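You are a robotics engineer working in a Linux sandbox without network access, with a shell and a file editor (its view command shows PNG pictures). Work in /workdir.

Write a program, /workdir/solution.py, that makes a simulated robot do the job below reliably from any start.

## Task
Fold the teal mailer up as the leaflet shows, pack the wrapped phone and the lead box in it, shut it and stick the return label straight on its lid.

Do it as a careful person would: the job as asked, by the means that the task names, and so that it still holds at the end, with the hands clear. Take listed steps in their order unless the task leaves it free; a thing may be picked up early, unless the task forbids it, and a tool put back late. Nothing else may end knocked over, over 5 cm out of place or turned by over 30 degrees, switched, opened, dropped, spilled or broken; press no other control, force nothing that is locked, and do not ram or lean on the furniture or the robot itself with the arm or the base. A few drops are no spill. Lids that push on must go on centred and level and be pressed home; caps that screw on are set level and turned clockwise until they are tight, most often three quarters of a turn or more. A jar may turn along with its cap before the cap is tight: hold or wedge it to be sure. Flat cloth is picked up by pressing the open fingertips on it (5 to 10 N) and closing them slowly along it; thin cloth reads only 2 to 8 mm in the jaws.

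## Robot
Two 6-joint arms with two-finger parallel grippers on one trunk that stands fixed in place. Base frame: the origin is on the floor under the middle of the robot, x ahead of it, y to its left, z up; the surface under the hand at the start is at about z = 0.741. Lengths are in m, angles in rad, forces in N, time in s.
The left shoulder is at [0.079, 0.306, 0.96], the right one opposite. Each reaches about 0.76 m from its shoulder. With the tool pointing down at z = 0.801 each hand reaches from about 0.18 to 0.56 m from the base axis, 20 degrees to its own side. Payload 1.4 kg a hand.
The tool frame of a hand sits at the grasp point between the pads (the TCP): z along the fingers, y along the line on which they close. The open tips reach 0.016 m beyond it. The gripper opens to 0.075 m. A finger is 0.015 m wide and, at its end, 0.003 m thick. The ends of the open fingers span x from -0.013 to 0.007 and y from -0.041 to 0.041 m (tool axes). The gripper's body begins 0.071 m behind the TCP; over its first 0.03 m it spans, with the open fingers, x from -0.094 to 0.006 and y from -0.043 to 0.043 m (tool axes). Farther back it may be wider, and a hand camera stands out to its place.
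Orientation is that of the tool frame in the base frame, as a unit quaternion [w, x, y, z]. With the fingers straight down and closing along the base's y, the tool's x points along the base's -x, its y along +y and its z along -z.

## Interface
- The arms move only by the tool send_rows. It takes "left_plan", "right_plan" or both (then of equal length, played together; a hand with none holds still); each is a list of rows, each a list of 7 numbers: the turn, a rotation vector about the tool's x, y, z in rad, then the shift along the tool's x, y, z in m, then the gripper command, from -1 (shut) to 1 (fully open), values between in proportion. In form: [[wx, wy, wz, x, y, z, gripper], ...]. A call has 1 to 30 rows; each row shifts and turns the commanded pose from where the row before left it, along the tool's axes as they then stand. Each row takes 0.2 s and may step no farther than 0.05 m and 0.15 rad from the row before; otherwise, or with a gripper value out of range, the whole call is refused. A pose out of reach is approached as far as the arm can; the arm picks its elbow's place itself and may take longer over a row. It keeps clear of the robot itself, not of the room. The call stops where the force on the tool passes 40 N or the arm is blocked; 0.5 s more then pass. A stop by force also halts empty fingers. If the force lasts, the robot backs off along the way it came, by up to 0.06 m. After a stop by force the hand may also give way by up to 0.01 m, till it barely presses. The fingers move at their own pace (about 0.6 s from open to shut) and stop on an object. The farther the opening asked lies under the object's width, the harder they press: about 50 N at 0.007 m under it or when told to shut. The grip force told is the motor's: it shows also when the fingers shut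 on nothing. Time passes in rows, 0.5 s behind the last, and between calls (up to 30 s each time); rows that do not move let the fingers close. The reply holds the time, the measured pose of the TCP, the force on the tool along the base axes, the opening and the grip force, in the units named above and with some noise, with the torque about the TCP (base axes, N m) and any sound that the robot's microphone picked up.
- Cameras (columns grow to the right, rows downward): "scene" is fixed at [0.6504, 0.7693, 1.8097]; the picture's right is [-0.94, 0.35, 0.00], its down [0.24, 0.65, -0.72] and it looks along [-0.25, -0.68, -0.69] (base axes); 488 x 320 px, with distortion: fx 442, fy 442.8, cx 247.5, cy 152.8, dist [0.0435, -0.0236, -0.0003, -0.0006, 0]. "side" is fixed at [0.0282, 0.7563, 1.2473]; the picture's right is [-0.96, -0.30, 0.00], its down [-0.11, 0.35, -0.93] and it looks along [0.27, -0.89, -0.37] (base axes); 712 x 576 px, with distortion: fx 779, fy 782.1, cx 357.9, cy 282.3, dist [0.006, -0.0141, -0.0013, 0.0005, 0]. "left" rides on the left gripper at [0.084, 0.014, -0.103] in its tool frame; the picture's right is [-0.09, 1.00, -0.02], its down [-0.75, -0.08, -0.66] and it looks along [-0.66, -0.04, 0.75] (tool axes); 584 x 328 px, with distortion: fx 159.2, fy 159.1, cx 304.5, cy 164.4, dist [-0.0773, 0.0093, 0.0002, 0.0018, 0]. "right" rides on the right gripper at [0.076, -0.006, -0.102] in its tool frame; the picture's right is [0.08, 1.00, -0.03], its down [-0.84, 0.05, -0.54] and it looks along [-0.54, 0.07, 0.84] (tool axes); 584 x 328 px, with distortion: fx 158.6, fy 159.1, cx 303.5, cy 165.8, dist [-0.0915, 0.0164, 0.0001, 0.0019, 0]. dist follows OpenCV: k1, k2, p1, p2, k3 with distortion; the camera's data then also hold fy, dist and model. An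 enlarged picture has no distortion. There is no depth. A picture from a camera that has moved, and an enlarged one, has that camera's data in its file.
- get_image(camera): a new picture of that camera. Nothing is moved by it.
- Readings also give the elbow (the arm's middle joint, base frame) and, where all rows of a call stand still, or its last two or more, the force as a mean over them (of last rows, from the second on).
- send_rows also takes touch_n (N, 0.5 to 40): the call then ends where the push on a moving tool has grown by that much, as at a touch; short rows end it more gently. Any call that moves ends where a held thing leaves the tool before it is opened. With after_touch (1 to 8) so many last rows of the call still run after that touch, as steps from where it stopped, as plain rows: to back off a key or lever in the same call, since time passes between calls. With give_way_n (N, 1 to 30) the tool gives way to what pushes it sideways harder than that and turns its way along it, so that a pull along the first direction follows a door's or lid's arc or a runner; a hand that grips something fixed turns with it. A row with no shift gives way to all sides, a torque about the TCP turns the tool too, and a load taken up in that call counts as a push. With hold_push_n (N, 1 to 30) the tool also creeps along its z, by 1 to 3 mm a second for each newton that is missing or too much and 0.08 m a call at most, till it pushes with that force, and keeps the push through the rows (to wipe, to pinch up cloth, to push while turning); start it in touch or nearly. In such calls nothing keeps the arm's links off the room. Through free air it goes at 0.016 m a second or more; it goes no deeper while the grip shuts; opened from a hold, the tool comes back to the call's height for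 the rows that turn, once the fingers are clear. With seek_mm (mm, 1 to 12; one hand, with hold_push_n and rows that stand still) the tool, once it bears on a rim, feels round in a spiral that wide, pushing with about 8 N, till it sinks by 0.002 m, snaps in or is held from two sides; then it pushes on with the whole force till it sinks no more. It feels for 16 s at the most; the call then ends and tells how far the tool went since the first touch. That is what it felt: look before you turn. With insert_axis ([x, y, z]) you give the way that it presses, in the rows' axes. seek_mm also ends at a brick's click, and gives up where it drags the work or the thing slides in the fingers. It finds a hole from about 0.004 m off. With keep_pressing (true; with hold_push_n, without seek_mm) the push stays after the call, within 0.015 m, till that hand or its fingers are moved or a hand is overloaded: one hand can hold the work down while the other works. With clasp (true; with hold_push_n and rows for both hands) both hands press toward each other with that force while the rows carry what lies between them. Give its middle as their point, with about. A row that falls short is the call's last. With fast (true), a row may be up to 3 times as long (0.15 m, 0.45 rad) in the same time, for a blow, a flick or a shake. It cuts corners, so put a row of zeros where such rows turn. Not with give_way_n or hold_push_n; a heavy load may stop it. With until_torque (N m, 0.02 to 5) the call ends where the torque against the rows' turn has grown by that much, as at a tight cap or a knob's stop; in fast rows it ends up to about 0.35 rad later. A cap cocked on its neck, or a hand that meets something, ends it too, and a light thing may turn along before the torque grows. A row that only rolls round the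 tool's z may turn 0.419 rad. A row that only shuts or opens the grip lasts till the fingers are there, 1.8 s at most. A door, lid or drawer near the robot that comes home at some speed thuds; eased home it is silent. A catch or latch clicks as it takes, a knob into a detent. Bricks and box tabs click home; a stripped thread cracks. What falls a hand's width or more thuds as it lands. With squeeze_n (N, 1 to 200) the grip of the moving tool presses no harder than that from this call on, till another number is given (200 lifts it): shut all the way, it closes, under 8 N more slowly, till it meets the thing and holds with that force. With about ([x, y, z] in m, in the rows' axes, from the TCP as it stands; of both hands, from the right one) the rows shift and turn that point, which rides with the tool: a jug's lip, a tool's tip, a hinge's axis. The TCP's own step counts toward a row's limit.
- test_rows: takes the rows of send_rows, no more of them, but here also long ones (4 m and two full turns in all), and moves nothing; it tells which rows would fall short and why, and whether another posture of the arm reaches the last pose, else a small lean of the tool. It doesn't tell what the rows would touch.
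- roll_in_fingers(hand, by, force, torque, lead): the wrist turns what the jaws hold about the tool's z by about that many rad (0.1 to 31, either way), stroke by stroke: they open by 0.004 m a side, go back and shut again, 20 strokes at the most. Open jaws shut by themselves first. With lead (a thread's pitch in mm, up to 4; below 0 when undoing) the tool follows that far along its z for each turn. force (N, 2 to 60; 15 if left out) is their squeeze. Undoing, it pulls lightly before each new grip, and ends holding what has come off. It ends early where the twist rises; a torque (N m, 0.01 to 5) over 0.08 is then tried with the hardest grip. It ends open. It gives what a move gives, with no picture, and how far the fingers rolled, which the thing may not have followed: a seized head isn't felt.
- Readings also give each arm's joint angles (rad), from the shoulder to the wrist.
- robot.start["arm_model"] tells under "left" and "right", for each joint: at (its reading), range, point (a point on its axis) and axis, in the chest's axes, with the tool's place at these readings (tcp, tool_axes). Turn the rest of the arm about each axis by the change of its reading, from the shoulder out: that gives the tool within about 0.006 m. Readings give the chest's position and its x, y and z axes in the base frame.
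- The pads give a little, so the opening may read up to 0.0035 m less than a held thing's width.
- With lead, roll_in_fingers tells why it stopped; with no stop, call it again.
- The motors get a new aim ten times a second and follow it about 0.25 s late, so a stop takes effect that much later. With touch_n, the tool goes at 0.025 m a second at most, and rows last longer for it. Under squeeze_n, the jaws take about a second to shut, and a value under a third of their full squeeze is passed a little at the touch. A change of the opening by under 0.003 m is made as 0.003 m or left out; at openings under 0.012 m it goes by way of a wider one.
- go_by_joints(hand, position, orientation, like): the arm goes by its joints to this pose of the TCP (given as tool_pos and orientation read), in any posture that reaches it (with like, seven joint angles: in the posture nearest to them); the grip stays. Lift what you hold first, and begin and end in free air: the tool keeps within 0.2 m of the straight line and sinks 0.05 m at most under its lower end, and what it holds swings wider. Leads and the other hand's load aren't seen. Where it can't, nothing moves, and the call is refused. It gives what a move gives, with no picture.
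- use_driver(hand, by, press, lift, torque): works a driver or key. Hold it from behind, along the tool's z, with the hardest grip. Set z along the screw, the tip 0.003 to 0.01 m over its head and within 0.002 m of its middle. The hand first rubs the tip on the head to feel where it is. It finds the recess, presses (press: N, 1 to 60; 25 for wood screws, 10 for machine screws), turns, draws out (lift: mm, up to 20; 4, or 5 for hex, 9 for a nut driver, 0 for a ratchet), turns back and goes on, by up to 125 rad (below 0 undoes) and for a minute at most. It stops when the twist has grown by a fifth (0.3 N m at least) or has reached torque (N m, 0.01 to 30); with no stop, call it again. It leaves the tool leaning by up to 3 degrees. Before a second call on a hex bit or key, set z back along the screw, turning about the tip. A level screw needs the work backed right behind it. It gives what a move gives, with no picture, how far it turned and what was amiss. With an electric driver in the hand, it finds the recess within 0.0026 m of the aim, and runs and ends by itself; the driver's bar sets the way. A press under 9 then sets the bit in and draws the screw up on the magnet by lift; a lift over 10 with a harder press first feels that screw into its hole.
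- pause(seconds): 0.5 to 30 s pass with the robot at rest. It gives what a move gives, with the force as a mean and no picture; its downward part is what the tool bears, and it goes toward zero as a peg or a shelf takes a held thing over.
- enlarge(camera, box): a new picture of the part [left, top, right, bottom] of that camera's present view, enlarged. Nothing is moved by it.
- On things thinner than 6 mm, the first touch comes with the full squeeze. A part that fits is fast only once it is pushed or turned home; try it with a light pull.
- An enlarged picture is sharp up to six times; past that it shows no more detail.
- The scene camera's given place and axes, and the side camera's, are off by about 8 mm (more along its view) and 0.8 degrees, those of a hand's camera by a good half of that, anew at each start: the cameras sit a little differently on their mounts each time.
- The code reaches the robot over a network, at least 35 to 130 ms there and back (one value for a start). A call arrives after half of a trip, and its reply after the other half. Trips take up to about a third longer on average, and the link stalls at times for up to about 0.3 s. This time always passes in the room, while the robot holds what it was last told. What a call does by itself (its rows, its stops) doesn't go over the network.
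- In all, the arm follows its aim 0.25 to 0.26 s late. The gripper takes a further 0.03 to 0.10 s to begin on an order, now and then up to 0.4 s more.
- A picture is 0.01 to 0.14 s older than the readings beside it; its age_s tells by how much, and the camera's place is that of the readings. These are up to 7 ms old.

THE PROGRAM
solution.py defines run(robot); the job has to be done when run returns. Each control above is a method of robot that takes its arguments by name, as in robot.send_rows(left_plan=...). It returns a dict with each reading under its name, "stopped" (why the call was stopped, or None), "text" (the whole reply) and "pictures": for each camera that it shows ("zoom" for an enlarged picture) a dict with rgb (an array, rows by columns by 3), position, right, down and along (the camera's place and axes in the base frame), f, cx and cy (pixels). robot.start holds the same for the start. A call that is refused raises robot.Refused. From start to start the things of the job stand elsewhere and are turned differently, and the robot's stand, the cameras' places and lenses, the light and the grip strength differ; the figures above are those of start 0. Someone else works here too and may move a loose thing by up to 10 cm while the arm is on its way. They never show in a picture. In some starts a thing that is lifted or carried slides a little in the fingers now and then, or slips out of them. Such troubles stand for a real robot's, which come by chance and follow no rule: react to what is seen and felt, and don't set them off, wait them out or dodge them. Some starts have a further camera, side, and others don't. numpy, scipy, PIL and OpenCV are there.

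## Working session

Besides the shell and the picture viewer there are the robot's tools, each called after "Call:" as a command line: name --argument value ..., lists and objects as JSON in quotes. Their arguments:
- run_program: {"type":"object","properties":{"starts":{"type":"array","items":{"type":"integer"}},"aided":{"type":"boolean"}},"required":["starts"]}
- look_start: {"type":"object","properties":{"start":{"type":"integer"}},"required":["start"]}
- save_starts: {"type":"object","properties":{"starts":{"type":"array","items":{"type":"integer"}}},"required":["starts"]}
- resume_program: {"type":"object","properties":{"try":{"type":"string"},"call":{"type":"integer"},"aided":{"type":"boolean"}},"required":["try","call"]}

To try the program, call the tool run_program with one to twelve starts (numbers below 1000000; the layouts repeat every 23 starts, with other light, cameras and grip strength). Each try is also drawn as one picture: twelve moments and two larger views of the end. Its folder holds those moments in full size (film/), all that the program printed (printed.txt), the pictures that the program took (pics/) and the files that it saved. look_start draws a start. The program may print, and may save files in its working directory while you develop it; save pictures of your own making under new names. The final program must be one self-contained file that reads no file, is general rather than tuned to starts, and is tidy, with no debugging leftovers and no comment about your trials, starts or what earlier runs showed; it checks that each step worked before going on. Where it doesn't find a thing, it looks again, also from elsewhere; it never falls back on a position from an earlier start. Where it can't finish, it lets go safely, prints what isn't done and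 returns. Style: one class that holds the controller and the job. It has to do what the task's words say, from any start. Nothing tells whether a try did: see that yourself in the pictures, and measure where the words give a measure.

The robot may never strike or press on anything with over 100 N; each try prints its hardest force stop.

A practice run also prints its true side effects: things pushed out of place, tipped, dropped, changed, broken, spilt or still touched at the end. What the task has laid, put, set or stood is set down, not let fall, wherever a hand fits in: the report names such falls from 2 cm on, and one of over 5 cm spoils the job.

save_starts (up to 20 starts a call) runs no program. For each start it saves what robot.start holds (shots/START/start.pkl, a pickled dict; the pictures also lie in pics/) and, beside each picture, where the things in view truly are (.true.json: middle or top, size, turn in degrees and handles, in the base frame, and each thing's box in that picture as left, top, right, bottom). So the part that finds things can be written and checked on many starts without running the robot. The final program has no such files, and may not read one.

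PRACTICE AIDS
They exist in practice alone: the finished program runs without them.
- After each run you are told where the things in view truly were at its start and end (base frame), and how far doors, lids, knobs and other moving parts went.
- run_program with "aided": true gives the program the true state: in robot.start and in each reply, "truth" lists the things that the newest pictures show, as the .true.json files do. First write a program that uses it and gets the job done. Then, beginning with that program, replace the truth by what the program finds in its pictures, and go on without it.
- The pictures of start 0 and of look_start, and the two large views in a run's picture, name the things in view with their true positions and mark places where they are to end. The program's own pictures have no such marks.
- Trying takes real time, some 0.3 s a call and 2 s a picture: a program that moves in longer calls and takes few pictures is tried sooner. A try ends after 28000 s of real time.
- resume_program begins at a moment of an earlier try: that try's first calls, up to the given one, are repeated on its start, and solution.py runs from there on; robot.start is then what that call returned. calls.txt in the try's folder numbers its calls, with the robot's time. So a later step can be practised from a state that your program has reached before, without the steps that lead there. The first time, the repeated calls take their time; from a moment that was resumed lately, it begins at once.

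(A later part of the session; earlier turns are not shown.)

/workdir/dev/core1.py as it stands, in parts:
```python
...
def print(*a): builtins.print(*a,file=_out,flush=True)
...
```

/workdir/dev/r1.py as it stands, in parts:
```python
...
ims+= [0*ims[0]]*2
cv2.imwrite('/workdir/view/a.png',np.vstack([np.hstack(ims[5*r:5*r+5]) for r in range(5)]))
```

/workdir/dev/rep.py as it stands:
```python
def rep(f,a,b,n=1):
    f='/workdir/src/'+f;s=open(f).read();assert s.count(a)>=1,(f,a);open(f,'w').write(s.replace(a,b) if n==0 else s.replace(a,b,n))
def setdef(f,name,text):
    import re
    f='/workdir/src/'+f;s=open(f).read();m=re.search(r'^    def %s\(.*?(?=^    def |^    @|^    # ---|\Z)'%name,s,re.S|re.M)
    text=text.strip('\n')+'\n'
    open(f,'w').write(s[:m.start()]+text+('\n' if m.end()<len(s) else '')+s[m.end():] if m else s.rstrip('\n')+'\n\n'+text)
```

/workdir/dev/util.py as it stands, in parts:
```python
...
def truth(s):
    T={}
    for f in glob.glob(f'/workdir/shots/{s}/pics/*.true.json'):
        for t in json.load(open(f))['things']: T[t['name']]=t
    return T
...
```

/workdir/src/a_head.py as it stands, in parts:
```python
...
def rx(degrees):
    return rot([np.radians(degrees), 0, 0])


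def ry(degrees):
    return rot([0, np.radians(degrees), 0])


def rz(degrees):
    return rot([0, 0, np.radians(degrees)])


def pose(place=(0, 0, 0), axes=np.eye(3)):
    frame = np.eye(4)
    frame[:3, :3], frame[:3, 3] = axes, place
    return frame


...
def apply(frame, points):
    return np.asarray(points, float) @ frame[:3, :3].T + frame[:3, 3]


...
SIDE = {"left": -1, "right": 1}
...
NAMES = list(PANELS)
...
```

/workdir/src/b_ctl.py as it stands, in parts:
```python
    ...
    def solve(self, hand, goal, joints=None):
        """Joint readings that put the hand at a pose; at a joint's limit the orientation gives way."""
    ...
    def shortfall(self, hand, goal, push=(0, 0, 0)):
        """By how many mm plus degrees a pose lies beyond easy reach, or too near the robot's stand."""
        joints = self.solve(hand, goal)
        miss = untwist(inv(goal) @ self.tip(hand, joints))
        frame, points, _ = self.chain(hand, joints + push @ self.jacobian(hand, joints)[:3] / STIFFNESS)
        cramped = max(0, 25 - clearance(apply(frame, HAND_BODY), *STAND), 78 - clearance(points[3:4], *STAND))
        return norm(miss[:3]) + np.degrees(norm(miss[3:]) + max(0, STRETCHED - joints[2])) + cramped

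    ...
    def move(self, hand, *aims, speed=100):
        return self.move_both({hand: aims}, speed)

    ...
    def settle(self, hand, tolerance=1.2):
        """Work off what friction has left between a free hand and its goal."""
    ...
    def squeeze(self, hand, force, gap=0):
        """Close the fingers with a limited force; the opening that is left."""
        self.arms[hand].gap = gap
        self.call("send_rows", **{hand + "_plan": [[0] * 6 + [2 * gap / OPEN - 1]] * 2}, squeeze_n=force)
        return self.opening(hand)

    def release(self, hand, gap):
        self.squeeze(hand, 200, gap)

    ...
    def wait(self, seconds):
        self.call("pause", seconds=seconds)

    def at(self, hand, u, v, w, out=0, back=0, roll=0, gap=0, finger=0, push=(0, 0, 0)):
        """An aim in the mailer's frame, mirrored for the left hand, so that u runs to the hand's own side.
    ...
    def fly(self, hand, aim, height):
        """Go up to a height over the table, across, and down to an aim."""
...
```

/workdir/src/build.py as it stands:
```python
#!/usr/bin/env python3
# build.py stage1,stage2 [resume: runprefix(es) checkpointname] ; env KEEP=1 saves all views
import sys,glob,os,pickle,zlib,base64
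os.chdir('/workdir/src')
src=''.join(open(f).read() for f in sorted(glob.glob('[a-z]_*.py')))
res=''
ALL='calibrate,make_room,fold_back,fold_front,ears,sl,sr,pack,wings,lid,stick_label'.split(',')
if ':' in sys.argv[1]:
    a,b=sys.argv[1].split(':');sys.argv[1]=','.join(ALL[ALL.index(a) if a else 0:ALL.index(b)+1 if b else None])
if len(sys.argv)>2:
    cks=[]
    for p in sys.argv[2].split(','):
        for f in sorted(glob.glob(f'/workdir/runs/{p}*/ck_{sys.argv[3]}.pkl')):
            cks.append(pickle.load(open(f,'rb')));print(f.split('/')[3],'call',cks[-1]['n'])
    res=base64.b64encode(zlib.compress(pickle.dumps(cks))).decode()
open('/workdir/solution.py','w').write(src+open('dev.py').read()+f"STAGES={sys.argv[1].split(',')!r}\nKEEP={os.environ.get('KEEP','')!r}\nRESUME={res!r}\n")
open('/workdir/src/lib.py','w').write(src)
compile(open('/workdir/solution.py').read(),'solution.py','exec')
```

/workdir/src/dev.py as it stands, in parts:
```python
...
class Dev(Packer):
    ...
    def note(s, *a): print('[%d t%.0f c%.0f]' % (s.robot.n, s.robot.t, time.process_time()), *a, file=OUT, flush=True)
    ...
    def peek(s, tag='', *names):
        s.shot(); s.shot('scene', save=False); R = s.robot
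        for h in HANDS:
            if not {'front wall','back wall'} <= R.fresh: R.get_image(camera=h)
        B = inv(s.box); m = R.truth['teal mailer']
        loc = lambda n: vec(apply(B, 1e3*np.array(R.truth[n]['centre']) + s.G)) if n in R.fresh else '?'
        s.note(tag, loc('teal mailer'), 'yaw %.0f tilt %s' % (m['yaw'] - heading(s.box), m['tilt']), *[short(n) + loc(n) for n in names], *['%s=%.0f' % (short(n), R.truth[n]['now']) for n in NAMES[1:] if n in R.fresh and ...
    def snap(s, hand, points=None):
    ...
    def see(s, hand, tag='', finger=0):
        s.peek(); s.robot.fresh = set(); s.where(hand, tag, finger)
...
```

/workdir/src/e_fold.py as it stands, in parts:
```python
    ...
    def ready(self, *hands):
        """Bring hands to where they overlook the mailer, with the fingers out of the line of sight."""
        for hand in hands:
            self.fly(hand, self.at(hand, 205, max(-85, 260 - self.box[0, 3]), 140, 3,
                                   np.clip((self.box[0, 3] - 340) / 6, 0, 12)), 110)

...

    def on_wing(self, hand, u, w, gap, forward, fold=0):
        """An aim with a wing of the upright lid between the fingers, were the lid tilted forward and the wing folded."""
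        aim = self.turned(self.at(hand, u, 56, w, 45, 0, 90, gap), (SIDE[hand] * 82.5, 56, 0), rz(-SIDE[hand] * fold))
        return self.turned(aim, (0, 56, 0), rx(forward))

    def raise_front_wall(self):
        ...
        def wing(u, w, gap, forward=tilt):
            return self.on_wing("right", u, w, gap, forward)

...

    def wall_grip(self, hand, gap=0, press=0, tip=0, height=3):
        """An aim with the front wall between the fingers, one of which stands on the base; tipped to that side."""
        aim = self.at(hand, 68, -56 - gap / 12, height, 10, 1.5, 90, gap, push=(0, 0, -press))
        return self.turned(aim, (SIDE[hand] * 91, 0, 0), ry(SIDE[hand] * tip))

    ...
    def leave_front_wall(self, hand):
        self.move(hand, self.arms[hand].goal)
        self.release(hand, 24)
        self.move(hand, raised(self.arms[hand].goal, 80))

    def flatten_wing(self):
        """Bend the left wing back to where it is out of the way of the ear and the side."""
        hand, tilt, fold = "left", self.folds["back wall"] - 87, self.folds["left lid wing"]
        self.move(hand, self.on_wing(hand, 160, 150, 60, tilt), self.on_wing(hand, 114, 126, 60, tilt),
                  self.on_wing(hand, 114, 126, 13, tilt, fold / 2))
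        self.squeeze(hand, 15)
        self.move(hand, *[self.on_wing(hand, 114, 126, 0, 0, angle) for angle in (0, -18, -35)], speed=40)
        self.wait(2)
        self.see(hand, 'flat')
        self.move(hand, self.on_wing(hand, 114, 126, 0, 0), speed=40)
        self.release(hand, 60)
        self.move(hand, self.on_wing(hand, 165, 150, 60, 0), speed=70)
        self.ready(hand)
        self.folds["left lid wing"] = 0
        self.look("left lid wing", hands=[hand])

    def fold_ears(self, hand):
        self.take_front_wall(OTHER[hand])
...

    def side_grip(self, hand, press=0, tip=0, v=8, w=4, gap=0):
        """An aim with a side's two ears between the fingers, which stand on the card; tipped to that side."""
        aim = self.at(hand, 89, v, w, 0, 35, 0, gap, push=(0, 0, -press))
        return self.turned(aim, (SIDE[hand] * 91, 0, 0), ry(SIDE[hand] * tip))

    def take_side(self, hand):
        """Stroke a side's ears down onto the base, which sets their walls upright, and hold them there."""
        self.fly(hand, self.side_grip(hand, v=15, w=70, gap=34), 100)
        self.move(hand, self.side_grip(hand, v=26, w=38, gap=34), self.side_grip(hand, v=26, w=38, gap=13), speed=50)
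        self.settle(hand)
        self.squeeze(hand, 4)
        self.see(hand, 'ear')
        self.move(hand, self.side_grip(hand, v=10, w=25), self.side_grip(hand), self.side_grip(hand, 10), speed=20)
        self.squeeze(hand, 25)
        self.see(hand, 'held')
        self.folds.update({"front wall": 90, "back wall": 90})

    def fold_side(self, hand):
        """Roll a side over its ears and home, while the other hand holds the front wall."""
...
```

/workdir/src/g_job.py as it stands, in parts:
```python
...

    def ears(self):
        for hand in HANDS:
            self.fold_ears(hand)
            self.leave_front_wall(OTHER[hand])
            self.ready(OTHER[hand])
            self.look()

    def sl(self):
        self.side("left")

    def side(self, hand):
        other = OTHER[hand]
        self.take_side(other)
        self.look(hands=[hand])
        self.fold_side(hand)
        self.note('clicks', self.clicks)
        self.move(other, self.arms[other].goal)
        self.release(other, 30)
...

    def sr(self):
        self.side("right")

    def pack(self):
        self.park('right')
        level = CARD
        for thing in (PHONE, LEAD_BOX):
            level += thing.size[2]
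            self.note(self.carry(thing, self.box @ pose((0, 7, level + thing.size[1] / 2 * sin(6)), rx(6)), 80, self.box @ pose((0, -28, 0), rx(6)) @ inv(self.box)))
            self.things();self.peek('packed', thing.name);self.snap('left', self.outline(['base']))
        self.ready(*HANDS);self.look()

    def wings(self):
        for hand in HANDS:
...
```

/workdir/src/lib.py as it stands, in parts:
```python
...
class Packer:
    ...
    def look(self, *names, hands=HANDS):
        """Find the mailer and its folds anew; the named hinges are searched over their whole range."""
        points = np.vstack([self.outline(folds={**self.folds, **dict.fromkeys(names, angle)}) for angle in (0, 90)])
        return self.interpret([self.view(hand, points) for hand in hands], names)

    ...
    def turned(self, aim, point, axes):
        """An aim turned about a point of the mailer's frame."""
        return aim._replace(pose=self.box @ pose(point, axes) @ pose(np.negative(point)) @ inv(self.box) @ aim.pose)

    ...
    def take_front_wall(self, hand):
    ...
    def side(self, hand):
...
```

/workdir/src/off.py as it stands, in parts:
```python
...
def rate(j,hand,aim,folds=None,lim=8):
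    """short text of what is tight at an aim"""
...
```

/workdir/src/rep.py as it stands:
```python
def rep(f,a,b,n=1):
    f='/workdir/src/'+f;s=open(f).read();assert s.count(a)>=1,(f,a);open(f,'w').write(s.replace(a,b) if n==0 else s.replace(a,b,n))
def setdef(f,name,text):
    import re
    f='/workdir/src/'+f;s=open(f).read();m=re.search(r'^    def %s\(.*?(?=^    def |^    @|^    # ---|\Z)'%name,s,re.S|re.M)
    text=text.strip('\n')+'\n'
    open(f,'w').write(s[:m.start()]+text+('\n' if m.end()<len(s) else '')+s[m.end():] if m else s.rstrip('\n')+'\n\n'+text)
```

```bash
cd /workdir; dev/T <<'E'
def ow(j,u,w,gap,fwd,fold,out):
    aim=j.turned(j.at('left',u,56,w,out,0,90,gap),(-82.5,56,0),rz(fold));return j.turned(aim,(0,56,0),rx(fwd))
for X,Y in((430,70),(452,100)):
  j=dry('088_start0','fold_front',X,Y,-92,fw=88,bw=80,lW=19);j.lim=-99;j.take_front_wall('right')
  for out in (20,30,38):
   for fwd in (10,20):
    print(X,Y,out,fwd,[round(j.shortfall('left',ow(j,114,120,0,fwd,a,out).pose)) for a in (10,0,-18,-35)],round(j.shortfall('left',ow(j,114,120,0,-7,0,out).pose)),rate(j,'left',ow(j,114,120,0,fwd,-30,out),{**j.folds,'back wall':90+fwd,'left lid wing':-30}))
print(j.arms['left'].limits, j.solve('left',ow(j,114,126,0,10,-35,45).pose))
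E
```

```text
430 70 20 10 [0, 0, 0, 0] 0 f/tf-9 f/lW-7
430 70 20 20 [0, 0, 0, 0] 0 f/tf-9 f/lW-7
430 70 30 10 [0, 0, 0, 3] 0 f/lW-7
430 70 30 20 [0, 0, 0, 2] 0 f/lW-7
430 70 38 10 [0, 0, 0, 8] 0 REACH4 f/lW-7
430 70 38 20 [0, 0, 0, 7] 0 REACH3 f/lW-7
452 100 20 10 [0, 0, 0, 2] 2 f/tf-9 f/lW-7
452 100 20 20 [0, 0, 0, 2] 2 f/tf-9 f/lW-7
452 100 30 10 [0, 0, 0, 7] 2 REACH3 f/lW-7
452 100 30 20 [0, 0, 0, 7] 2 REACH3 f/lW-7
452 100 38 10 [0, 0, 0, 11] 1 REACH7 f/lW-7
452 100 38 20 [0, 0, 0, 11] 1 REACH7 f/lW-7
[[-2.6 -1.5  0.  -1.5  0.  -2.1]
 [ 3.   2.1  3.1  1.5  3.1  2.1]] [ 0.1  0.9  0.9  1.5  1.  -2. ]
```

```bash
cd /workdir/src; python3 - <<'E'
from rep import *
rep('e_fold.py','def on_wing(self, hand, u, w, gap, forward, fold=0):','def on_wing(self, hand, u, w, out, gap, forward, fold=0):')
rep('e_fold.py','self.at(hand, u, 56, w, 45, 0, 90, gap), (SIDE','self.at(hand, u, 56, w, out, 0, 90, gap), (SIDE')
rep('e_fold.py','self.on_wing("right", u, w, gap, forward)','self.on_wing("right", u, w, 45, gap, forward)')
setdef('e_fold.py','flatten_wing','''
    def flatten_wing(self):
        """Bend the left wing back to where it is out of the way of the ear and the side."""
        hand, tilt, fold = "left", self.folds["back wall"] - 87, self.folds["left lid wing"]
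        self.move(hand, self.on_wing(hand, 160, 140, 40, 60, tilt), self.on_wing(hand, 118, 120, 33, 60, tilt),
                  self.on_wing(hand, 118, 120, 33, 13, tilt, fold / 2))
        self.squeeze(hand, 15)
        self.move(hand, *[self.on_wing(hand, 118, 120, 33, 0, 12, angle) for angle in (0, -16, -32)], speed=40)
        self.wait(2)
        self.see(hand, 'flat')
        self.move(hand, self.on_wing(hand, 118, 120, 33, 0, 0), speed=40)
        self.release(hand, 60)
        self.move(hand, self.on_wing(hand, 165, 140, 40, 60, 0), speed=70)
        self.ready(hand)
        self.folds["left lid wing"] = 0
        self.look("left lid wing", hands=[hand])
''')
E
./build.py ears:sr 088 fold_front
```

```text
088_start0 call 262
088_start12 call 311
088_start20 call 277
088_start5 call 250
```

Call:
resume_program --try "088_start0" --call 262 --aided true

```text
start 0: the program ran to its end; ended at 680 s after 196 calls; force stops 0; side effects: none; picture: runs/089_start0/film.png
truly, at the start (base frame, m): teal mailer middle [0.268, -0.105, 0.742], turned -62.0 degrees; wrapped phone middle [0.499, 0.028, 0.751], turned -93.0 degrees; teal mailer inside top [0.271, -0.104, 0.743], turned -62.0 degrees; lead box middle [0.38, 0.076, 0.752], turned -162.0 degrees; return label middle [0.363, -0.404, 0.816], turned -117.0 degrees; teal mailer right inner wall middle [0.352, -0.267, 0.742], turned to -0.0 degrees (shut 90.0, open 0.0); label feeder middle [0.396, -0.421, 0.778], turned -117.0 degrees; teal mailer right wall top middle [0.338, -0.239, 0.742], turned to -0.0 degrees (shut 90.0, open 0.0); teal mailer right outer wall middle [0.323, -0.212, 0.742], turned to -0.0 degrees (shut 90.0, open 0.0); teal mailer right front ear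 middle [0.246, -0.244, 0.742], turned to -0.0 degrees (shut 90.0, open 0.0); teal mailer right back ear middle [0.394, -0.167, 0.742], turned to -0.0 degrees (shut 90.0, open 0.0); green wide plug middle [0.26, -0.506, 0.745], turned 130.0 degrees; blue wide plug middle [0.281, -0.528, 0.746], turned 167.0 degrees; teal mailer front wall middle [0.193, -0.145, 0.742], turned to -0.0 degrees (shut 90.0, open 0.0); blue small plug middle [0.297, -0.548, 0.745], turned 172.0 degrees; teal mailer right lid wing middle [0.467, -0.118, 0.742], turned to 0.0 degrees (shut 90.0, open 0.0)
truly, at the end (base frame, m): teal mailer middle [0.472, 0.104, 0.742], turned -122.0 degrees; wrapped phone middle [0.412, 0.386, 0.749], turned -90.0 degrees; teal mailer inside top [0.476, 0.102, 0.743], turned -122.0 degrees; lead box middle [0.307, 0.381, 0.75], turned 90.0 degrees; return label middle [0.363, -0.404, 0.816], turned -117.0 degrees; teal mailer right inner wall middle [0.379, -0.048, 0.757], turned to -1.1 degrees (shut 90.0, open 0.0); teal mailer left front ear middle [0.484, 0.227, 0.771], turned to 24.5 degrees (shut 90.0, open 0.0); teal mailer right front ear middle [0.386, 0.044, 0.775], turned to 71.5 degrees (shut 90.0, open 0.0); teal mailer right wall top middle [0.393, -0.024, 0.743], turned to 28.6 degrees (shut 90.0, open 0.0); teal mailer right lid wing middle [0.477, -0.021, 0.856], turned to -0.9 degrees (shut 90.0, open 0.0); teal mailer left inner wall middle [0.568, 0.259, 0.743], turned to -0.1 degrees (shut 90.0, open 0.0); teal mailer right outer wall middle [0.41, 0.002, 0.742], turned to 0.0 degrees (shut 90.0, open 0.0); teal mailer left wall top middle [0.552, 0.233, 0.743], turned to 0.8 degrees (shut 90.0, open 0.0); teal mailer right back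 ear middle [0.454, 0.008, 0.772], turned to 82.7 degrees (shut 90.0, open 0.0); teal mailer left lid wing middle [0.587, 0.156, 0.856], turned to -2.2 degrees (shut 90.0, open 0.0); teal mailer left outer wall middle [0.535, 0.206, 0.742], turned to 0.7 degrees (shut 90.0, open 0.0)
truly, parts that move: teal mailer right inner wall turns from 90 (shut) to 0 (open) degrees: -0 at the start, -1.2 to 6.7 on the way, -1.1 at the end; teal mailer right wall top turns from 90 (shut) to 0 (open) degrees: -0 at the start, -0 to 28.6 on the way, 28.6 at the end; teal mailer right outer wall turns from 90 (shut) to 0 (open) degrees: -0 at the start, -0.3 to 10.3 on the way, 0 at the end; teal mailer right front ear turns from 90 (shut) to 0 (open) degrees: -0 at the start, -17.4 to 148.6 on the way, 71.5 at the end; teal mailer right back ear turns from 90 (shut) to 0 (open) degrees: -0 at the start, -8.4 to 149.6 on the way, 82.7 at the end; teal mailer front wall turns from 90 (shut) to 0 (open) degrees: -0 at the start, -0 to 145.6 on the way, 73 at the end; teal mailer right lid wing turns from 90 (shut) to 0 (open) degrees: 0 at the start, -4 to 0.8 on the way, -0.9 at the end; teal mailer left lid wing turns from 90 (shut) to 0 (open) degrees: -0 at the start, -30.4 to 24.9 on the way, -2.2 at the end
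```

```bash
cd /workdir; dev/S '089*' '' zzz . 170; dev/L 0 5 300
```

```text
# 089_start0
[269] look 257 0.66 [432.  64.] -91.6 fw=87(89) bw=80(80)
[275]  (2,-2,2) yaw 1 tilt 2 fw=91 bw=96 lbe=-6 lW=-30
[275] flat l (115.0,52.0,118.9) miss (2,3,-2) F (1,-4,-2) gap 1.7 
[280] look 253 0.65 [432.  64.] -91.9 fw=87(88) bw=83(83) lW=12
[285] over 148 l (54.4,36.7,15.2) miss (1,1,2) F (2,-3,2) gap 0.0 fw=88 bw=74 lfe=-4 lbe=148 rfe=-4
[291] over 148 l (58.4,-31.5,10.6) miss (1,-2,-2) F (1,3,-4) gap 0.0 fw=88 bw=74 lfe=154 lbe=84 rfe=-4
[296] look 249 0.58 [433.  63.] -92.1 fw=87(88) bw=74(74) lfe=85(88) lbe=84
[303] look 590 0.72 [433.  64.] -91.8 fw=83 bw=74 lW=12(-2)
[313] look 232 0.59 [431.  63.] -91.5 fw=87(89) bw=74(74) lW=12(-2)
[318] over 148 r (55.1,35.3,13.7) miss (1,-4,-3) F (2,-4,2) gap 0.0 fw=89 bw=74 lfe=88 lbe=84 rfe=-4 rbe=150
[324] over 148 r (58.6,-28.2,11.6) miss (1,1,-1) F (0,3,-2) gap 0.0 fw=89 lfe=88 lbe=84 rfe=149 rbe=86
[329] look 216 0.50 [432.  63.] -91.3 fw=87(89) bw=65(65) lW=12(-2) rfe=81(85) rbe=85
[336] look 548 0.63 [432.  65.] -91.3 fw=83 bw=65 lW=12(-2)
[343]  (1,-1,0) yaw 0 rfe=85 rbe=90
[343] ear r (88.9,25.8,38.4) miss (-0,-0,0) F (3,-2,0) gap 1.0 
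[347]  (-15,34,3) yaw -18 tilt 2 fw=91 bw=91 rfe=66 rbe=73
[347] held r (84.7,16.9,12.5) miss (-4,9,9) F (0,1,13) gap 1.7 
[348] look 116 0.30 [461.  87.] -108.1 err [-6.  8.] 0.9 tilt 2 fw=93(91) bw=92(91) rfe=81(66) rbe=85(73)
[355] tipped (-3,26,16) yaw -12 tilt 10 rfe=75 rbe=79 row=10
[360]  (-8,22,0) yaw -12 fw=88 lfe=78 rfe=73 rbe=78
[360] bent l (48.2,2.8,76.5) miss (2,12,17) F (2,2,4) gap 55.4 
[367]  (-9,22,0) yaw -12 fw=88 lfe=78 rfe=73 rbe=78
[367] 155 l (67.1,11.3,42.1) miss (-1,20,19) F (0,1,7) gap 26.6 
[374]  (-9,21,0) yaw -11 fw=88 lfe=78 rfe=74 rbe=78
[374] pinch l (88.7,7.1,37.8) miss (-2,11,12) F (-1,1,-1) gap 0.0 
[379]  (-9,21,0) yaw -11 fw=88 lfe=78 rfe=74 rbe=78
[379] down l (88.8,12.6,24.7) miss (-2,13,7) F (-0,1,13) gap 0.0 
[388] end (-12,16,2) yaw -9 tilt 1 fw=87 lfe=22 lbe=84 rfe=77 rbe=80
[389] look 165 0.40 [481.  92.] -118.1 err [ 1. -2.] -1.1 tilt 1 fw=85(87) bw=90(91) lfe=90(22)
[389] clicks 0
[396] look 361 0.43 [480.  95.] -117.4 fw=82 bw=83 lfe=90(22) lW=12(-2) low=90(0) lwt=90(1) liw=90(-0) rfe=81(74)
[404]  (4,-0,0) yaw 0 lfe=22 lW=-2 rfe=74
[404] ear l (86.7,27.5,38.8) miss (-2,2,1) F (-0,-3,1) gap 1.9 
[408]  (4,-1,0) yaw 0 bw=92 lfe=22 lW=-2 rfe=74
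[408] held l (86.9,13.7,2.7) miss (-2,6,-1) F (0,1,10) gap 1.4 
[409] look 226 0.52 [478.  95.] -117.5 fw=82(83) bw=91(92) lfe=90(22) lW=12(-2) low=90(0) lwt=90(1) liw=90(-0) rfe=81(74)
[414] tipped (-5,-17,17) yaw -5 tilt 11 fw=70 lfe=24 lbe=95 lW=-2 low=10
[421]  (-3,-14,0) yaw -4 lfe=24 lbe=94 rfe=74 rwt=29
[421] bent r (47.5,-8.5,57.8) miss (1,-1,-2) F (5,-0,1) gap 55.0 
[428]  (-3,-14,0) yaw -4 lfe=24 lbe=94 rfe=74 rwt=29
[428] 155 r (76.4,-12.8,13.4) miss (8,-5,-9) F (2,-0,1) gap 27.1 
[435]  (-2,-14,0) yaw -4 lfe=24 rfe=74 rwt=29
[435] pinch r (89.9,-6.9,25.6) miss (-1,-3,-0) F (3,-2,1) gap 2.4 
[440]  (-2,-14,0) yaw -4 lfe=24 rfe=72 rwt=29
[440] down r (89.4,-8.7,15.4) miss (-2,-9,-3) F (1,-1,14) gap 1.9 
[449] end (-2,-14,0) yaw -4 fw=73 lfe=24 lW=-2
[450] look 106 0.31 [466. 107.] -121.3 fw=68(73) bw=90(92) lfe=90(24) lW=12(-2) low=90(1) lwt=90(1) liw=90(-0) riw=90(-1)
[450] clicks 0
[457] look 243 0.31 [466. 105.] -121.8 fw=71 bw=83 lfe=90(24) lW=12(-2) low=90(1) lwt=90(1) liw=90(-0) rfe=90(72) rbe=90(83) row=90(0) rwt=90(29) riw=90(-1)
# 089_start0
```

```bash
cd /workdir; ls runs/089_start0/s0*.png; cat > dev/M <<'E'
#!/usr/bin/env python3
# M run cols width n1 n2 ...: montage of the s*.png nearest before the given calls
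import sys,glob,cv2,numpy as np
run,cols,w=sys.argv[1],int(sys.argv[2]),int(sys.argv[3]);fs=[]
for a in sys.argv[4:]:
    r=run
    if ':' in a: s,a=a.split(':');r=run+'_start'+s+'/'
    al=sorted(glob.glob(f'/workdir/runs/{r}*/s[0-9]*.png'.replace('/*/','/') if r.endswith('/') else f'/workdir/runs/{r}*/s[0-9]*.png'))
    fs.append([f for f in al if int(f[-8:-4])<=int(a)][-1])
h=int(w*.75);M=np.zeros(((len(fs)+cols-1)//cols*h,min(cols,len(fs))*w,3),np.uint8)
for k,f in enumerate(fs):
    i=cv2.imread(f);s=min(w/i.shape[1],h/i.shape[0]);i=cv2.resize(i,(int(i.shape[1]*s),int(i.shape[0]*s)),interpolation=cv2.INTER_AREA)
    for c,t in (((0,0,0),3),((0,255,255),1)): cv2.putText(i,f.split('start')[1].split('/')[0]+':'+f[-8:-4].lstrip('0'),(3,14),0,.45,c,t)
    M[k//cols*h:k//cols*h+i.shape[0],k%cols*w:k%cols*w+i.shape[1]]=i
cv2.imwrite('/workdir/view/a.png',M)
E
chmod +x dev/M; dev/M 089 2 560 343 347 404 408
```

```text
runs/089_start0/s0274.png
runs/089_start0/s0342.png
runs/089_start0/s0346.png
runs/089_start0/s0352.png
runs/089_start0/s0359.png
runs/089_start0/s0364.png
runs/089_start0/s0371.png
runs/089_start0/s0376.png
runs/089_start0/s0387.png
runs/089_start0/s0403.png
runs/089_start0/s0407.png
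runs/089_start0/s0413.png
runs/089_start0/s0418.png
runs/089_start0/s0425.png
runs/089_start0/s0432.png
runs/089_start0/s0437.png
runs/089_start0/s0448.png
```

View /workdir/view/a.png

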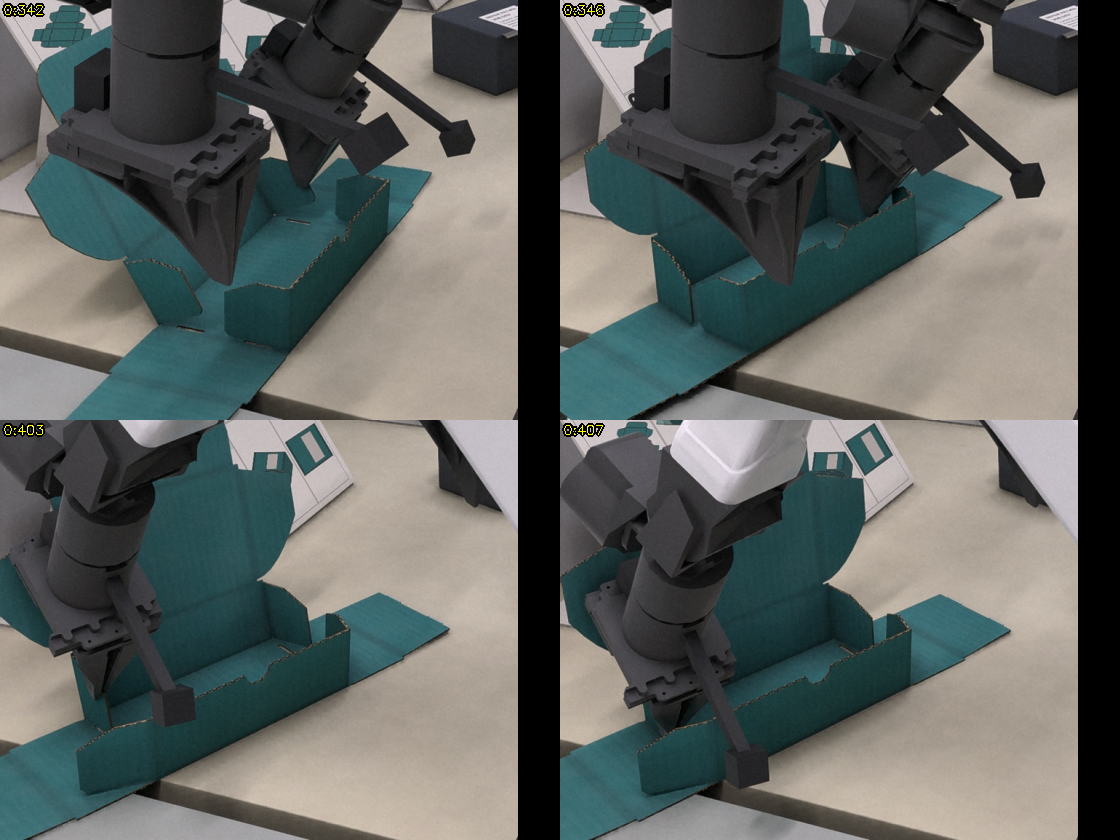

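```bash
cd /workdir/src; python3 - <<'E'
from rep import *
rep('e_fold.py','''        self.folds["left lid wing"] = 0
        self.look("left lid wing", hands=[hand])''','''        self.folds["left lid wing"] = 0
        self.look(hands=[hand])''')
setdef('e_fold.py','take_side','''
    def right_back_wall(self, hand):
        """Draw the back wall upright again by its ear."""
        v, w = apply(pose((0, 56, 0), rx(self.folds["back wall"] - 90)), (0, -35, 32))[1:]
        self.fly(hand, self.side_grip(hand, v=v - 5, w=w + 35, gap=34), 100)
        self.move(hand, self.side_grip(hand, v=v, w=w, gap=34), self.side_grip(hand, v=v, w=w, gap=13), speed=50)
        self.squeeze(hand, 4)
        self.move(hand, self.side_grip(hand, v=21, w=28), speed=20)
        self.see(hand, 'drawn')
        self.release(hand, 34)

    def take_side(self, hand):
        """Stroke both ears of a side down onto the base, which sets their walls square, and hold them there."""
        self.move(hand, self.side_grip(hand, v=4, w=17, gap=34), self.side_grip(hand, v=4, w=17, gap=13), speed=50)
        self.settle(hand)
        self.squeeze(hand, 4)
        self.move(hand, self.side_grip(hand), self.side_grip(hand, 10), speed=20)
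        self.squeeze(hand, 25)
        self.see(hand, 'held')
        self.folds.update({"front wall": 90, "back wall": 90})

    def leave_side(self, hand):
        self.move(hand, self.arms[hand].goal)
        self.release(hand, 30)
        self.move(hand, self.side_grip(hand, v=-10, w=80, gap=30))
''')
rep('e_fold.py','press=0, tip=0, v=8, w=4, gap=0','press=0, tip=0, v=4, w=4, gap=0')
setdef('g_job.py','ears','''
    def ears(self):
        self.fold_ears("left")
        self.leave_front_wall("right")
        self.ready("right")
        self.look()
        self.fold_ears("right")
''')
setdef('g_job.py','sl','''
    def sl(self):
        self.right_back_wall("right")
        self.take_side("right")
        self.leave_front_wall("left")
        self.ready("left")
        self.look(hands=["left"])
        self.fold_side("left")
        self.note('clicks', self.clicks)
''')
setdef('g_job.py','side','')
setdef('g_job.py','sr','''
    def sr(self):
        self.fly("left", self.side_grip("left", v=-10, w=80, gap=34), 100)
        self.take_side("left")
        self.leave_side("right")
        self.ready("right")
        self.look(hands=["right"])
        self.fold_side("right")
        self.note('clicks', self.clicks)
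        self.leave_side("left")
        self.ready("left")
        self.look()
''')
E
./build.py ears:sr 088 fold_front; cd ..; dev/T <<'E'
j=dry('088_start0','fold_front',430,80,-92,fw=88,bw=66,lfe=86,lbe=84,rfe=86,rbe=86);j.clicks=0
j.ready('left','right');j.take_front_wall('left');print('take');j.sl();print('sr');j.sr()
E
```

```text
088_start0 call 262
088_start12 call 311
088_start20 call 277
088_start5 call 250
  l [ 68 -56   3] f/b2 f/fw-9 
take
  r [89 37 43] f/rbe3 
  r [89 21 28] f/rbe-2 OTHER21 
  r [89  4 17] OTHER20 ARMS99 
  r [89  4 17] f/rfe3 OTHER20 ARMS99 
  r [89  4  4] f/b2 f/rfe-9 f/rbe2 f/row2 OTHER20 ARMS98 
  l [ 68 -56   3] f/b2 f/fw-9 OTHER25 ARMS98 
  r [90  4  4] table32 f/b2 f/rfe-8 f/rbe-4 f/row2 
  r [89  4  4] f/b2 f/rfe-9 f/rbe-4 f/row2 
  l [71 -8 55] f/lfe2 
  l [71 -8 47] f/lfe3 
  l [91  0 18] f/lfe-8 f/lbe-0 
  l [91 -4 18] f/lfe-9 f/lbe4 
sr
  l [89  4 17] f/lwt4 f/liw3 
  l [89  4  4] f/b2 f/lfe-9 f/lbe-6 f/low-9 f/lwt-9 f/liw-9 
  r [89  4  4] f/b2 f/rfe-9 f/rbe-4 f/row2 
  l [90  4  4] table32 f/b2 f/lfe-7 f/lbe-1 f/low-9 f/lwt-9 f/liw-6 
  l [89  4  4] f/b2 f/lfe-9 f/lbe-6 f/low-9 f/lwt-9 f/liw-9 
  r [71 -8 55] f/rfe2 
  r [76 -8 27] f/rfe3 
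  r [91  0 18] f/rfe-8 f/rbe-1 
  r [91 -4 18] f/rfe-9 f/rbe3 
  l [89  4  4] f/b2 f/lfe-9 f/lbe-6 f/low-9 f/lwt-9 f/liw-9 
```

```bash
cd /workdir/src; python3 - <<'E'
from rep import *
rep('e_fold.py','tip=0, height=3):','height=4):')
rep('e_fold.py','''one of which stands on the base; tipped to that side."""
        aim = self.at(hand, 68, -56 - gap / 12, height, 10, 1.5, 90, gap, push=(0, 0, -press))
        return self.turned(aim, (SIDE[hand] * 91, 0, 0), ry(SIDE[hand] * tip))''','''one of which stands on the base."""
        return self.at(hand, 47, -56 - gap / 12, height, 28, 1.5, 90, gap, push=(0, 0, -press))''')
E
./build.py ears:sr 088 fold_front; cd ..; dev/T <<'E'
for r in ('088_start0','088_start5','088_start12','088_start20'):
  j=dry(r,'fold_front',440,100,-92,fw=88,bw=66,lfe=86,lbe=84,rfe=86,rbe=86);j.clicks=0;j.lim=-99
  j.ready('left','right');j.take_front_wall('left');print('take');j.right_back_wall('right');j.take_side('right')
j.lim=8
j.ready('left','right');j.take_front_wall('right')
E
```

```text
088_start0 call 262
088_start12 call 311
088_start20 call 277
088_start5 call 250
take
take
take
take
  r [ 47 -57   6] f/fw4 
  r [ 47 -56   4] f/b1 f/fw-9 
```

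Call:
resume_program --try "088_start0" --call 262 --aided true

```text
start 0: the program ran to its end; ended at 695 s after 221 calls; force stops 0; side effects: none; picture: runs/090_start0/film.png
truly, at the start (base frame, m): teal mailer middle [0.268, -0.105, 0.742], turned -62.0 degrees; wrapped phone middle [0.499, 0.028, 0.751], turned -93.0 degrees; teal mailer inside top [0.271, -0.104, 0.743], turned -62.0 degrees; lead box middle [0.38, 0.076, 0.752], turned -162.0 degrees; return label middle [0.363, -0.404, 0.816], turned -117.0 degrees; teal mailer right inner wall middle [0.352, -0.267, 0.742], turned to -0.0 degrees (shut 90.0, open 0.0); label feeder middle [0.396, -0.421, 0.778], turned -117.0 degrees; teal mailer right wall top middle [0.338, -0.239, 0.742], turned to -0.0 degrees (shut 90.0, open 0.0); teal mailer right outer wall middle [0.323, -0.212, 0.742], turned to -0.0 degrees (shut 90.0, open 0.0); teal mailer right front ear middle [0.246, -0.244, 0.742], turned to -0.0 degrees (shut 90.0, open 0.0); teal mailer right back ear middle [0.394, -0.167, 0.742], turned to -0.0 degrees (shut 90.0, open 0.0); green wide plug middle [0.26, -0.506, 0.745], turned 130.0 degrees; blue wide plug middle [0.281, -0.528, 0.746], turned 167.0 degrees; teal mailer front wall middle [0.193, -0.145, 0.742], turned to -0.0 degrees (shut 90.0, open 0.0); blue small plug middle [0.297, -0.548, 0.745], turned 172.0 degrees; teal mailer right lid wing middle [0.467, -0.118, 0.742], turned to 0.0 degrees (shut 90.0, open 0.0)
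truly, at the end (base frame, m): teal mailer middle [0.44, 0.088, 0.742], turned -94.0 degrees; wrapped phone middle [0.412, 0.386, 0.749], turned -90.0 degrees; teal mailer inside top [0.444, 0.088, 0.743], turned -94.0 degrees; lead box middle [0.307, 0.381, 0.75], turned 90.0 degrees; return label middle [0.363, -0.404, 0.816], turned -117.0 degrees; teal mailer left inner wall middle [0.448, 0.213, 0.792], turned to 78.7 degrees (shut 90.0, open 0.0); teal mailer left wall top middle [0.449, 0.232, 0.77], turned to 30.1 degrees (shut 90.0, open 0.0); teal mailer right wall top middle [0.432, -0.04, 0.789], turned to 34.3 degrees (shut 90.0, open 0.0); teal mailer left front ear middle [0.41, 0.179, 0.773], turned to 87.4 degrees (shut 90.0, open 0.0); teal mailer right inner wall middle [0.434, -0.014, 0.804], turned to 70.1 degrees (shut 90.0, open 0.0); teal mailer left outer wall middle [0.447, 0.205, 0.755], turned to 26.2 degrees (shut 90.0, open 0.0); teal mailer left lid wing middle [0.523, 0.187, 0.855], turned to -1.8 degrees (shut 90.0, open 0.0); teal mailer right front ear middle [0.399, 0.0, 0.773], turned to 86.8 degrees (shut 90.0, open 0.0); teal mailer right outer wall middle [0.433, -0.021, 0.765], turned to 50.9 degrees (shut 90.0, open 0.0); teal mailer left back ear middle [0.482, 0.176, 0.773], turned to 85.6 degrees (shut 90.0, open 0.0); teal mailer right lid wing middle [0.51, -0.021, 0.855], turned to -0.9 degrees (shut 90.0, open 0.0)
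truly, parts that move: teal mailer right inner wall turns from 90 (shut) to 0 (open) degrees: -0 at the start, -0 to 119.5 on the way, 70.1 at the end; teal mailer right wall top turns from 90 (shut) to 0 (open) degrees: -0 at the start, -0 to 67.2 on the way, 34.3 at the end; teal mailer right outer wall turns from 90 (shut) to 0 (open) degrees: -0 at the start, -0 to 90.4 on the way, 50.9 at the end; teal mailer right front ear turns from 90 (shut) to 0 (open) degrees: -0 at the start, -4.3 to 150.3 on the way, 86.8 at the end; teal mailer right back ear turns from 90 (shut) to 0 (open) degrees: -0 at the start, -7.6 to 148.4 on the way, 85.7 at the end; teal mailer front wall turns from 90 (shut) to 0 (open) degrees: -0 at the start, -0 to 91.9 on the way, 82.1 at the end; teal mailer right lid wing turns from 90 (shut) to 0 (open) degrees: 0 at the start, -1 to 0 on the way, -0.9 at the end; teal mailer left front ear turns from 90 (shut) to 0 (open) degrees: -4.3 at the start, -4.3 to 152.6 on the way, 87.4 at the end
```

```bash
cd /workdir; dev/S '090*' '' zzz . 170
```

```text
# 090_start0
[269] look 294 0.76 [434.  65.] -91.9 fw=87(89) bw=81(80)
[275]  (3,-2,3) yaw -0 tilt 3 fw=92 bw=96 tf=-11 lbe=-6 lW=-30
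[275] flat l (114.2,52.5,119.6) miss (2,3,-2) F (1,-4,-1) gap 1.7 
[280] look 300 0.77 [432.  65.] -92.1 fw=87(89) bw=83(83)
[285] over 148 l (53.8,38.3,14.8) miss (0,2,2) F (1,-3,1) gap 0.0 fw=89 bw=74 lfe=-4 lbe=150 rfe=-4
[291] over 148 l (58.4,-29.8,9.5) miss (0,-1,-3) F (2,3,-2) gap 0.0 fw=89 bw=74 lfe=153 lbe=86 rfe=-4 rbe=-8
[296] look 290 0.68 [434.  65.] -92.2 fw=87(89) bw=74(74) lfe=77(87) lbe=84(86)
[303] look 615 0.75 [435.  66.] -92.3 fw=83 bw=73 lfe=77(87)
[310] look 254 0.64 [435.  63.] -92.5 fw=87(88) bw=74(74) lfe=77(87)
[315] over 148 r (56.0,34.8,14.3) miss (1,-3,-2) F (2,-2,2) gap 0.0 fw=88 bw=74 lfe=87 lbe=86 rfe=-4 rbe=148
[322] over 148 r (57.3,-29.9,12.6) miss (1,1,0) F (-0,2,-1) gap 0.0 fw=88 bw=65 lfe=87 lbe=86 rfe=150 rbe=86
[327] look 244 0.57 [434.  64.] -92.4 fw=87(88) bw=66(65) lfe=77(87) rfe=82(87) rbe=84(86)
[334]  (2,-0,0) yaw 0 bw=74 lfe=87 rfe=87 rbe=91
[334] drawn r (87.5,29.1,37.9) miss (-1,8,10) F (-1,1,0) gap 1.9 
[344]  (1,-0,0) yaw 0 bw=74 lfe=87 rfe=91
[344] held r (86.5,1.2,12.5) miss (-3,-3,9) F (2,-1,19) gap 1.0 
[350] look 278 0.65 [436.  64.] -93.0 fw=90(92) bw=74(74) lfe=77(87) rfe=82(91)
[355] tipped (2,2,17) yaw -1 tilt 11 lfe=87 rfe=91 row=11
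[362]  (-0,3,0) yaw -1 lfe=90 lbe=96 low=90 lwt=54 liw=38 rfe=91
[362] bent l (45.2,-4.5,63.8) miss (-1,4,4) F (0,-0,3) gap 55.4 
[370]  (-0,3,0) yaw -1 lfe=90 lbe=89 low=90 lwt=32 liw=111 rfe=92
[370] 155 l (64.1,-0.2,34.8) miss (-4,8,11) F (3,-5,10) gap 28.3 
[377]  (-0,3,0) yaw -1 lfe=90 lbe=90 low=90 lwt=43 liw=117 rfe=92
[377] pinch l (83.6,0.9,31.9) miss (-7,5,6) F (1,-3,5) gap 17.0 
[382]  (-0,3,0) yaw -1 lfe=90 lbe=89 low=90 lwt=44 liw=115 rfe=92
[382] again l (84.1,0.9,33.2) miss (-7,5,7) F (0,-4,5) gap 17.3 
[388]  (-0,3,0) yaw -1 lfe=90 lbe=90 low=90 lwt=45 liw=118 rfe=91
[388] again l (85.8,0.7,32.1) miss (-5,5,6) F (-0,-3,3) gap 14.4 
[393]  (-0,3,0) yaw -1 lfe=90 lbe=90 low=90 lwt=49 liw=121 rfe=91
[393] again l (86.8,1.0,31.7) miss (-4,5,6) F (3,-4,5) gap 11.0 
[399]  (-0,3,0) yaw -1 lfe=90 lbe=90 low=90 lwt=54 liw=124 rfe=90
[399] again l (88.9,1.0,30.9) miss (-2,5,5) F (2,-4,4) gap 6.0 
[404]  (-0,3,0) yaw -1 lfe=90 lbe=90 low=90 lwt=57 liw=122 rfe=90
[404] down l (89.1,-1.2,26.7) miss (-2,-1,9) F (2,-10,25) gap 6.0 
[413] end (-0,3,0) yaw -1 bw=80 lwt=30 liw=72 rfe=90
[414] look 198 0.47 [442.  65.] -93.8 fw=90(92) bw=80(80) lwt=90(30) liw=90(72) rfe=82(90)
[414] clicks 0
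[428]  (0,-1,0) yaw -0 low=24 lwt=46 liw=131 rfe=90
[428] held l (88.1,3.4,3.1) miss (-1,-1,-1) F (-0,0,13) gap 1.4 
[434] look 237 0.54 [442.  66.] -94.2 fw=90(92) bw=81(81) low=90(22) lwt=90(46) liw=90(131)
[439] tipped (-0,-1,17) yaw 0 tilt 11 low=21 lwt=45 liw=131 rfe=87
[446]  (-0,-2,0) yaw 0 low=21 lwt=45 liw=131 rfe=90 rbe=94 row=90 rwt=66 riw=26
[446] bent r (44.1,-5.8,64.0) miss (-2,2,4) F (2,-2,2) gap 55.0 
[453]  (-0,-1,0) yaw 0 low=21 lwt=45 liw=131 rfe=90 rbe=89 row=89 rwt=60 riw=97
[453] 155 r (64.7,-12.9,18.8) miss (-4,-5,-4) F (2,-1,2) gap 26.9 
[460]  (-0,-1,1) yaw 0 tilt 1 low=20 lwt=45 liw=131 rfe=90 rbe=90 row=90 rwt=60 riw=119
[460] pinch r (87.6,-11.1,18.8) miss (-3,-7,-7) F (-0,-2,-0) gap 6.7 
[465]  (-0,-1,0) yaw 0 low=20 lwt=45 liw=131 rfe=90 rbe=90 row=90 rwt=60 riw=119
[465] down r (87.9,-11.9,6.2) miss (-3,-12,-12) F (-1,-2,13) gap 6.5 
[474] end (-0,-1,0) yaw 0 low=20 lwt=45 liw=131 rwt=34 riw=70
[475] look 164 0.38 [441.  69.] -94.2 fw=90(91) bw=82(82) low=90(20) lwt=90(45) liw=90(131) rwt=90(34) riw=90(70)
[475] clicks 0
[482] look 334 0.38 [434.  89.] -93.6 fw=81 bw=80 low=90(26) lwt=90(30) liw=90(79) row=90(51) rwt=90(34) riw=90(70)
```

```bash
cd /workdir/src; python3 - <<'E'
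from rep import *
rep('e_fold.py','''        self.squeeze(hand, 4)
        self.move(hand, self.side_grip(hand, v=21, w=28), speed=20)
        self.see(hand, 'drawn')
''','''        self.squeeze(hand, 10)
        self.move(hand, *[self.side_grip(hand, press, v=20, w=30) for press in (3, 7)], speed=20)
        self.see(hand, 'drawn')
        self.move(hand, self.side_grip(hand, v=20, w=30))
''')
setdef('e_fold.py','take_side','''
    def take_side(self, hand):
        """Pinch both ears of a side and bear down on them, which sets their walls square."""
        self.move(hand, self.side_grip(hand, w=14, gap=34), self.side_grip(hand, w=14, gap=13), speed=50)
        self.settle(hand)
        self.squeeze(hand, 15)
        self.see(hand, 'both')
        self.move(hand, self.side_grip(hand, 10), speed=20)
        self.see(hand, 'held')
        self.folds.update({"front wall": 90, "back wall": 90})
''')
rep('e_fold.py','press=0, tip=0, v=4, w=4, gap=0','press=0, tip=0, v=9, w=7, gap=0')
rep('g_job.py','''        self.take_side("right")
        self.leave_front_wall("left")
''','''        self.leave_front_wall("left")
        self.take_side("right")
''')
rep('g_job.py','''        self.note('clicks', self.clicks)
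''','''        self.note('clicks', self.clicks);assert self.clicks
''')
rep('dev.py',"abs(R.truth[n]['now'] - s.folds[n]) > 3.5]","(abs(R.truth[n]['now'] - s.folds[n]) > 6 or n in NAMES[1:3])]")
E
./build.py sl:sr 090 ears
```

```text
090_start0 call 328
```

Call:
resume_program --try "090_start0" --call 328 --aided true

```text
start 0: the program ran to its end; ended at 680 s after 137 calls; force stops 0; side effects: none; picture: runs/091_start0/film.png
truly, at the start (base frame, m): teal mailer middle [0.268, -0.105, 0.742], turned -62.0 degrees; wrapped phone middle [0.499, 0.028, 0.751], turned -93.0 degrees; teal mailer inside top [0.271, -0.104, 0.743], turned -62.0 degrees; lead box middle [0.38, 0.076, 0.752], turned -162.0 degrees; return label middle [0.363, -0.404, 0.816], turned -117.0 degrees; teal mailer right inner wall middle [0.352, -0.267, 0.742], turned to -0.0 degrees (shut 90.0, open 0.0); label feeder middle [0.396, -0.421, 0.778], turned -117.0 degrees; teal mailer right wall top middle [0.338, -0.239, 0.742], turned to -0.0 degrees (shut 90.0, open 0.0); teal mailer right outer wall middle [0.323, -0.212, 0.742], turned to -0.0 degrees (shut 90.0, open 0.0); teal mailer right front ear middle [0.246, -0.244, 0.742], turned to -0.0 degrees (shut 90.0, open 0.0); teal mailer right back ear middle [0.394, -0.167, 0.742], turned to -0.0 degrees (shut 90.0, open 0.0); green wide plug middle [0.26, -0.506, 0.745], turned 130.0 degrees; blue wide plug middle [0.281, -0.528, 0.746], turned 167.0 degrees; teal mailer front wall middle [0.193, -0.145, 0.742], turned to -0.0 degrees (shut 90.0, open 0.0); blue small plug middle [0.297, -0.548, 0.745], turned 172.0 degrees; teal mailer right lid wing middle [0.467, -0.118, 0.742], turned to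 0.0 degrees (shut 90.0, open 0.0)
truly, at the end (base frame, m): teal mailer middle [0.449, 0.062, 0.742], turned -94.0 degrees; wrapped phone middle [0.412, 0.386, 0.749], turned -90.0 degrees; teal mailer inside top [0.453, 0.062, 0.743], turned -94.0 degrees; lead box middle [0.307, 0.381, 0.75], turned 90.0 degrees; return label middle [0.363, -0.404, 0.816], turned -117.0 degrees; teal mailer right wall top middle [0.443, -0.026, 0.8], turned to 88.5 degrees (shut 90.0, open 0.0); teal mailer left wall top middle [0.455, 0.151, 0.8], turned to 88.6 degrees (shut 90.0, open 0.0); teal mailer right front ear middle [0.411, -0.024, 0.77], turned to 89.5 degrees (shut 90.0, open 0.0); teal mailer right lid wing middle [0.501, -0.045, 0.857], turned to -0.9 degrees (shut 90.0, open 0.0); teal mailer left front ear middle [0.423, 0.153, 0.77], turned to 89.5 degrees (shut 90.0, open 0.0); teal mailer left lid wing middle [0.514, 0.163, 0.856], turned to -1.8 degrees (shut 90.0, open 0.0); teal mailer right outer wall middle [0.443, -0.028, 0.771], turned to 89.6 degrees (shut 90.0, open 0.0); teal mailer left outer wall middle [0.455, 0.153, 0.771], turned to 89.6 degrees (shut 90.0, open 0.0); teal mailer right inner wall middle [0.443, -0.024, 0.772], turned to 91.9 degrees (shut 90.0, open 0.0); teal mailer left inner wall middle [0.455, 0.149, 0.772], turned to 91.8 degrees (shut 90.0, open 0.0); teal mailer right back ear middle [0.475, -0.028, 0.77], turned to 89.5 degrees (shut 90.0, open 0.0)
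truly, parts that move: teal mailer right inner wall turns from 90 (shut) to 0 (open) degrees: -0 at the start, -0 to 106.2 on the way, 91.9 at the end; teal mailer right wall top turns from 90 (shut) to 0 (open) degrees: -0 at the start, -0 to 103.4 on the way, 88.5 at the end; teal mailer right outer wall turns from 90 (shut) to 0 (open) degrees: -0 at the start, -0 to 90.4 on the way, 89.6 at the end; teal mailer right front ear turns from 90 (shut) to 0 (open) degrees: -0 at the start, -4.3 to 150.3 on the way, 89.5 at the end; teal mailer right back ear turns from 90 (shut) to 0 (open) degrees: -0 at the start, -7.6 to 148.4 on the way, 89.5 at the end; teal mailer front wall turns from 90 (shut) to 0 (open) degrees: -0 at the start, -0 to 91.7 on the way, 88.9 at the end; teal mailer right lid wing turns from 90 (shut) to 0 (open) degrees: 0 at the start, -1 to 0 on the way, -0.9 at the end; teal mailer left front ear turns from 90 (shut) to 0 (open) degrees: -4.3 at the start, -4.3 to 152.6 on the way, 89.5 at the end
```

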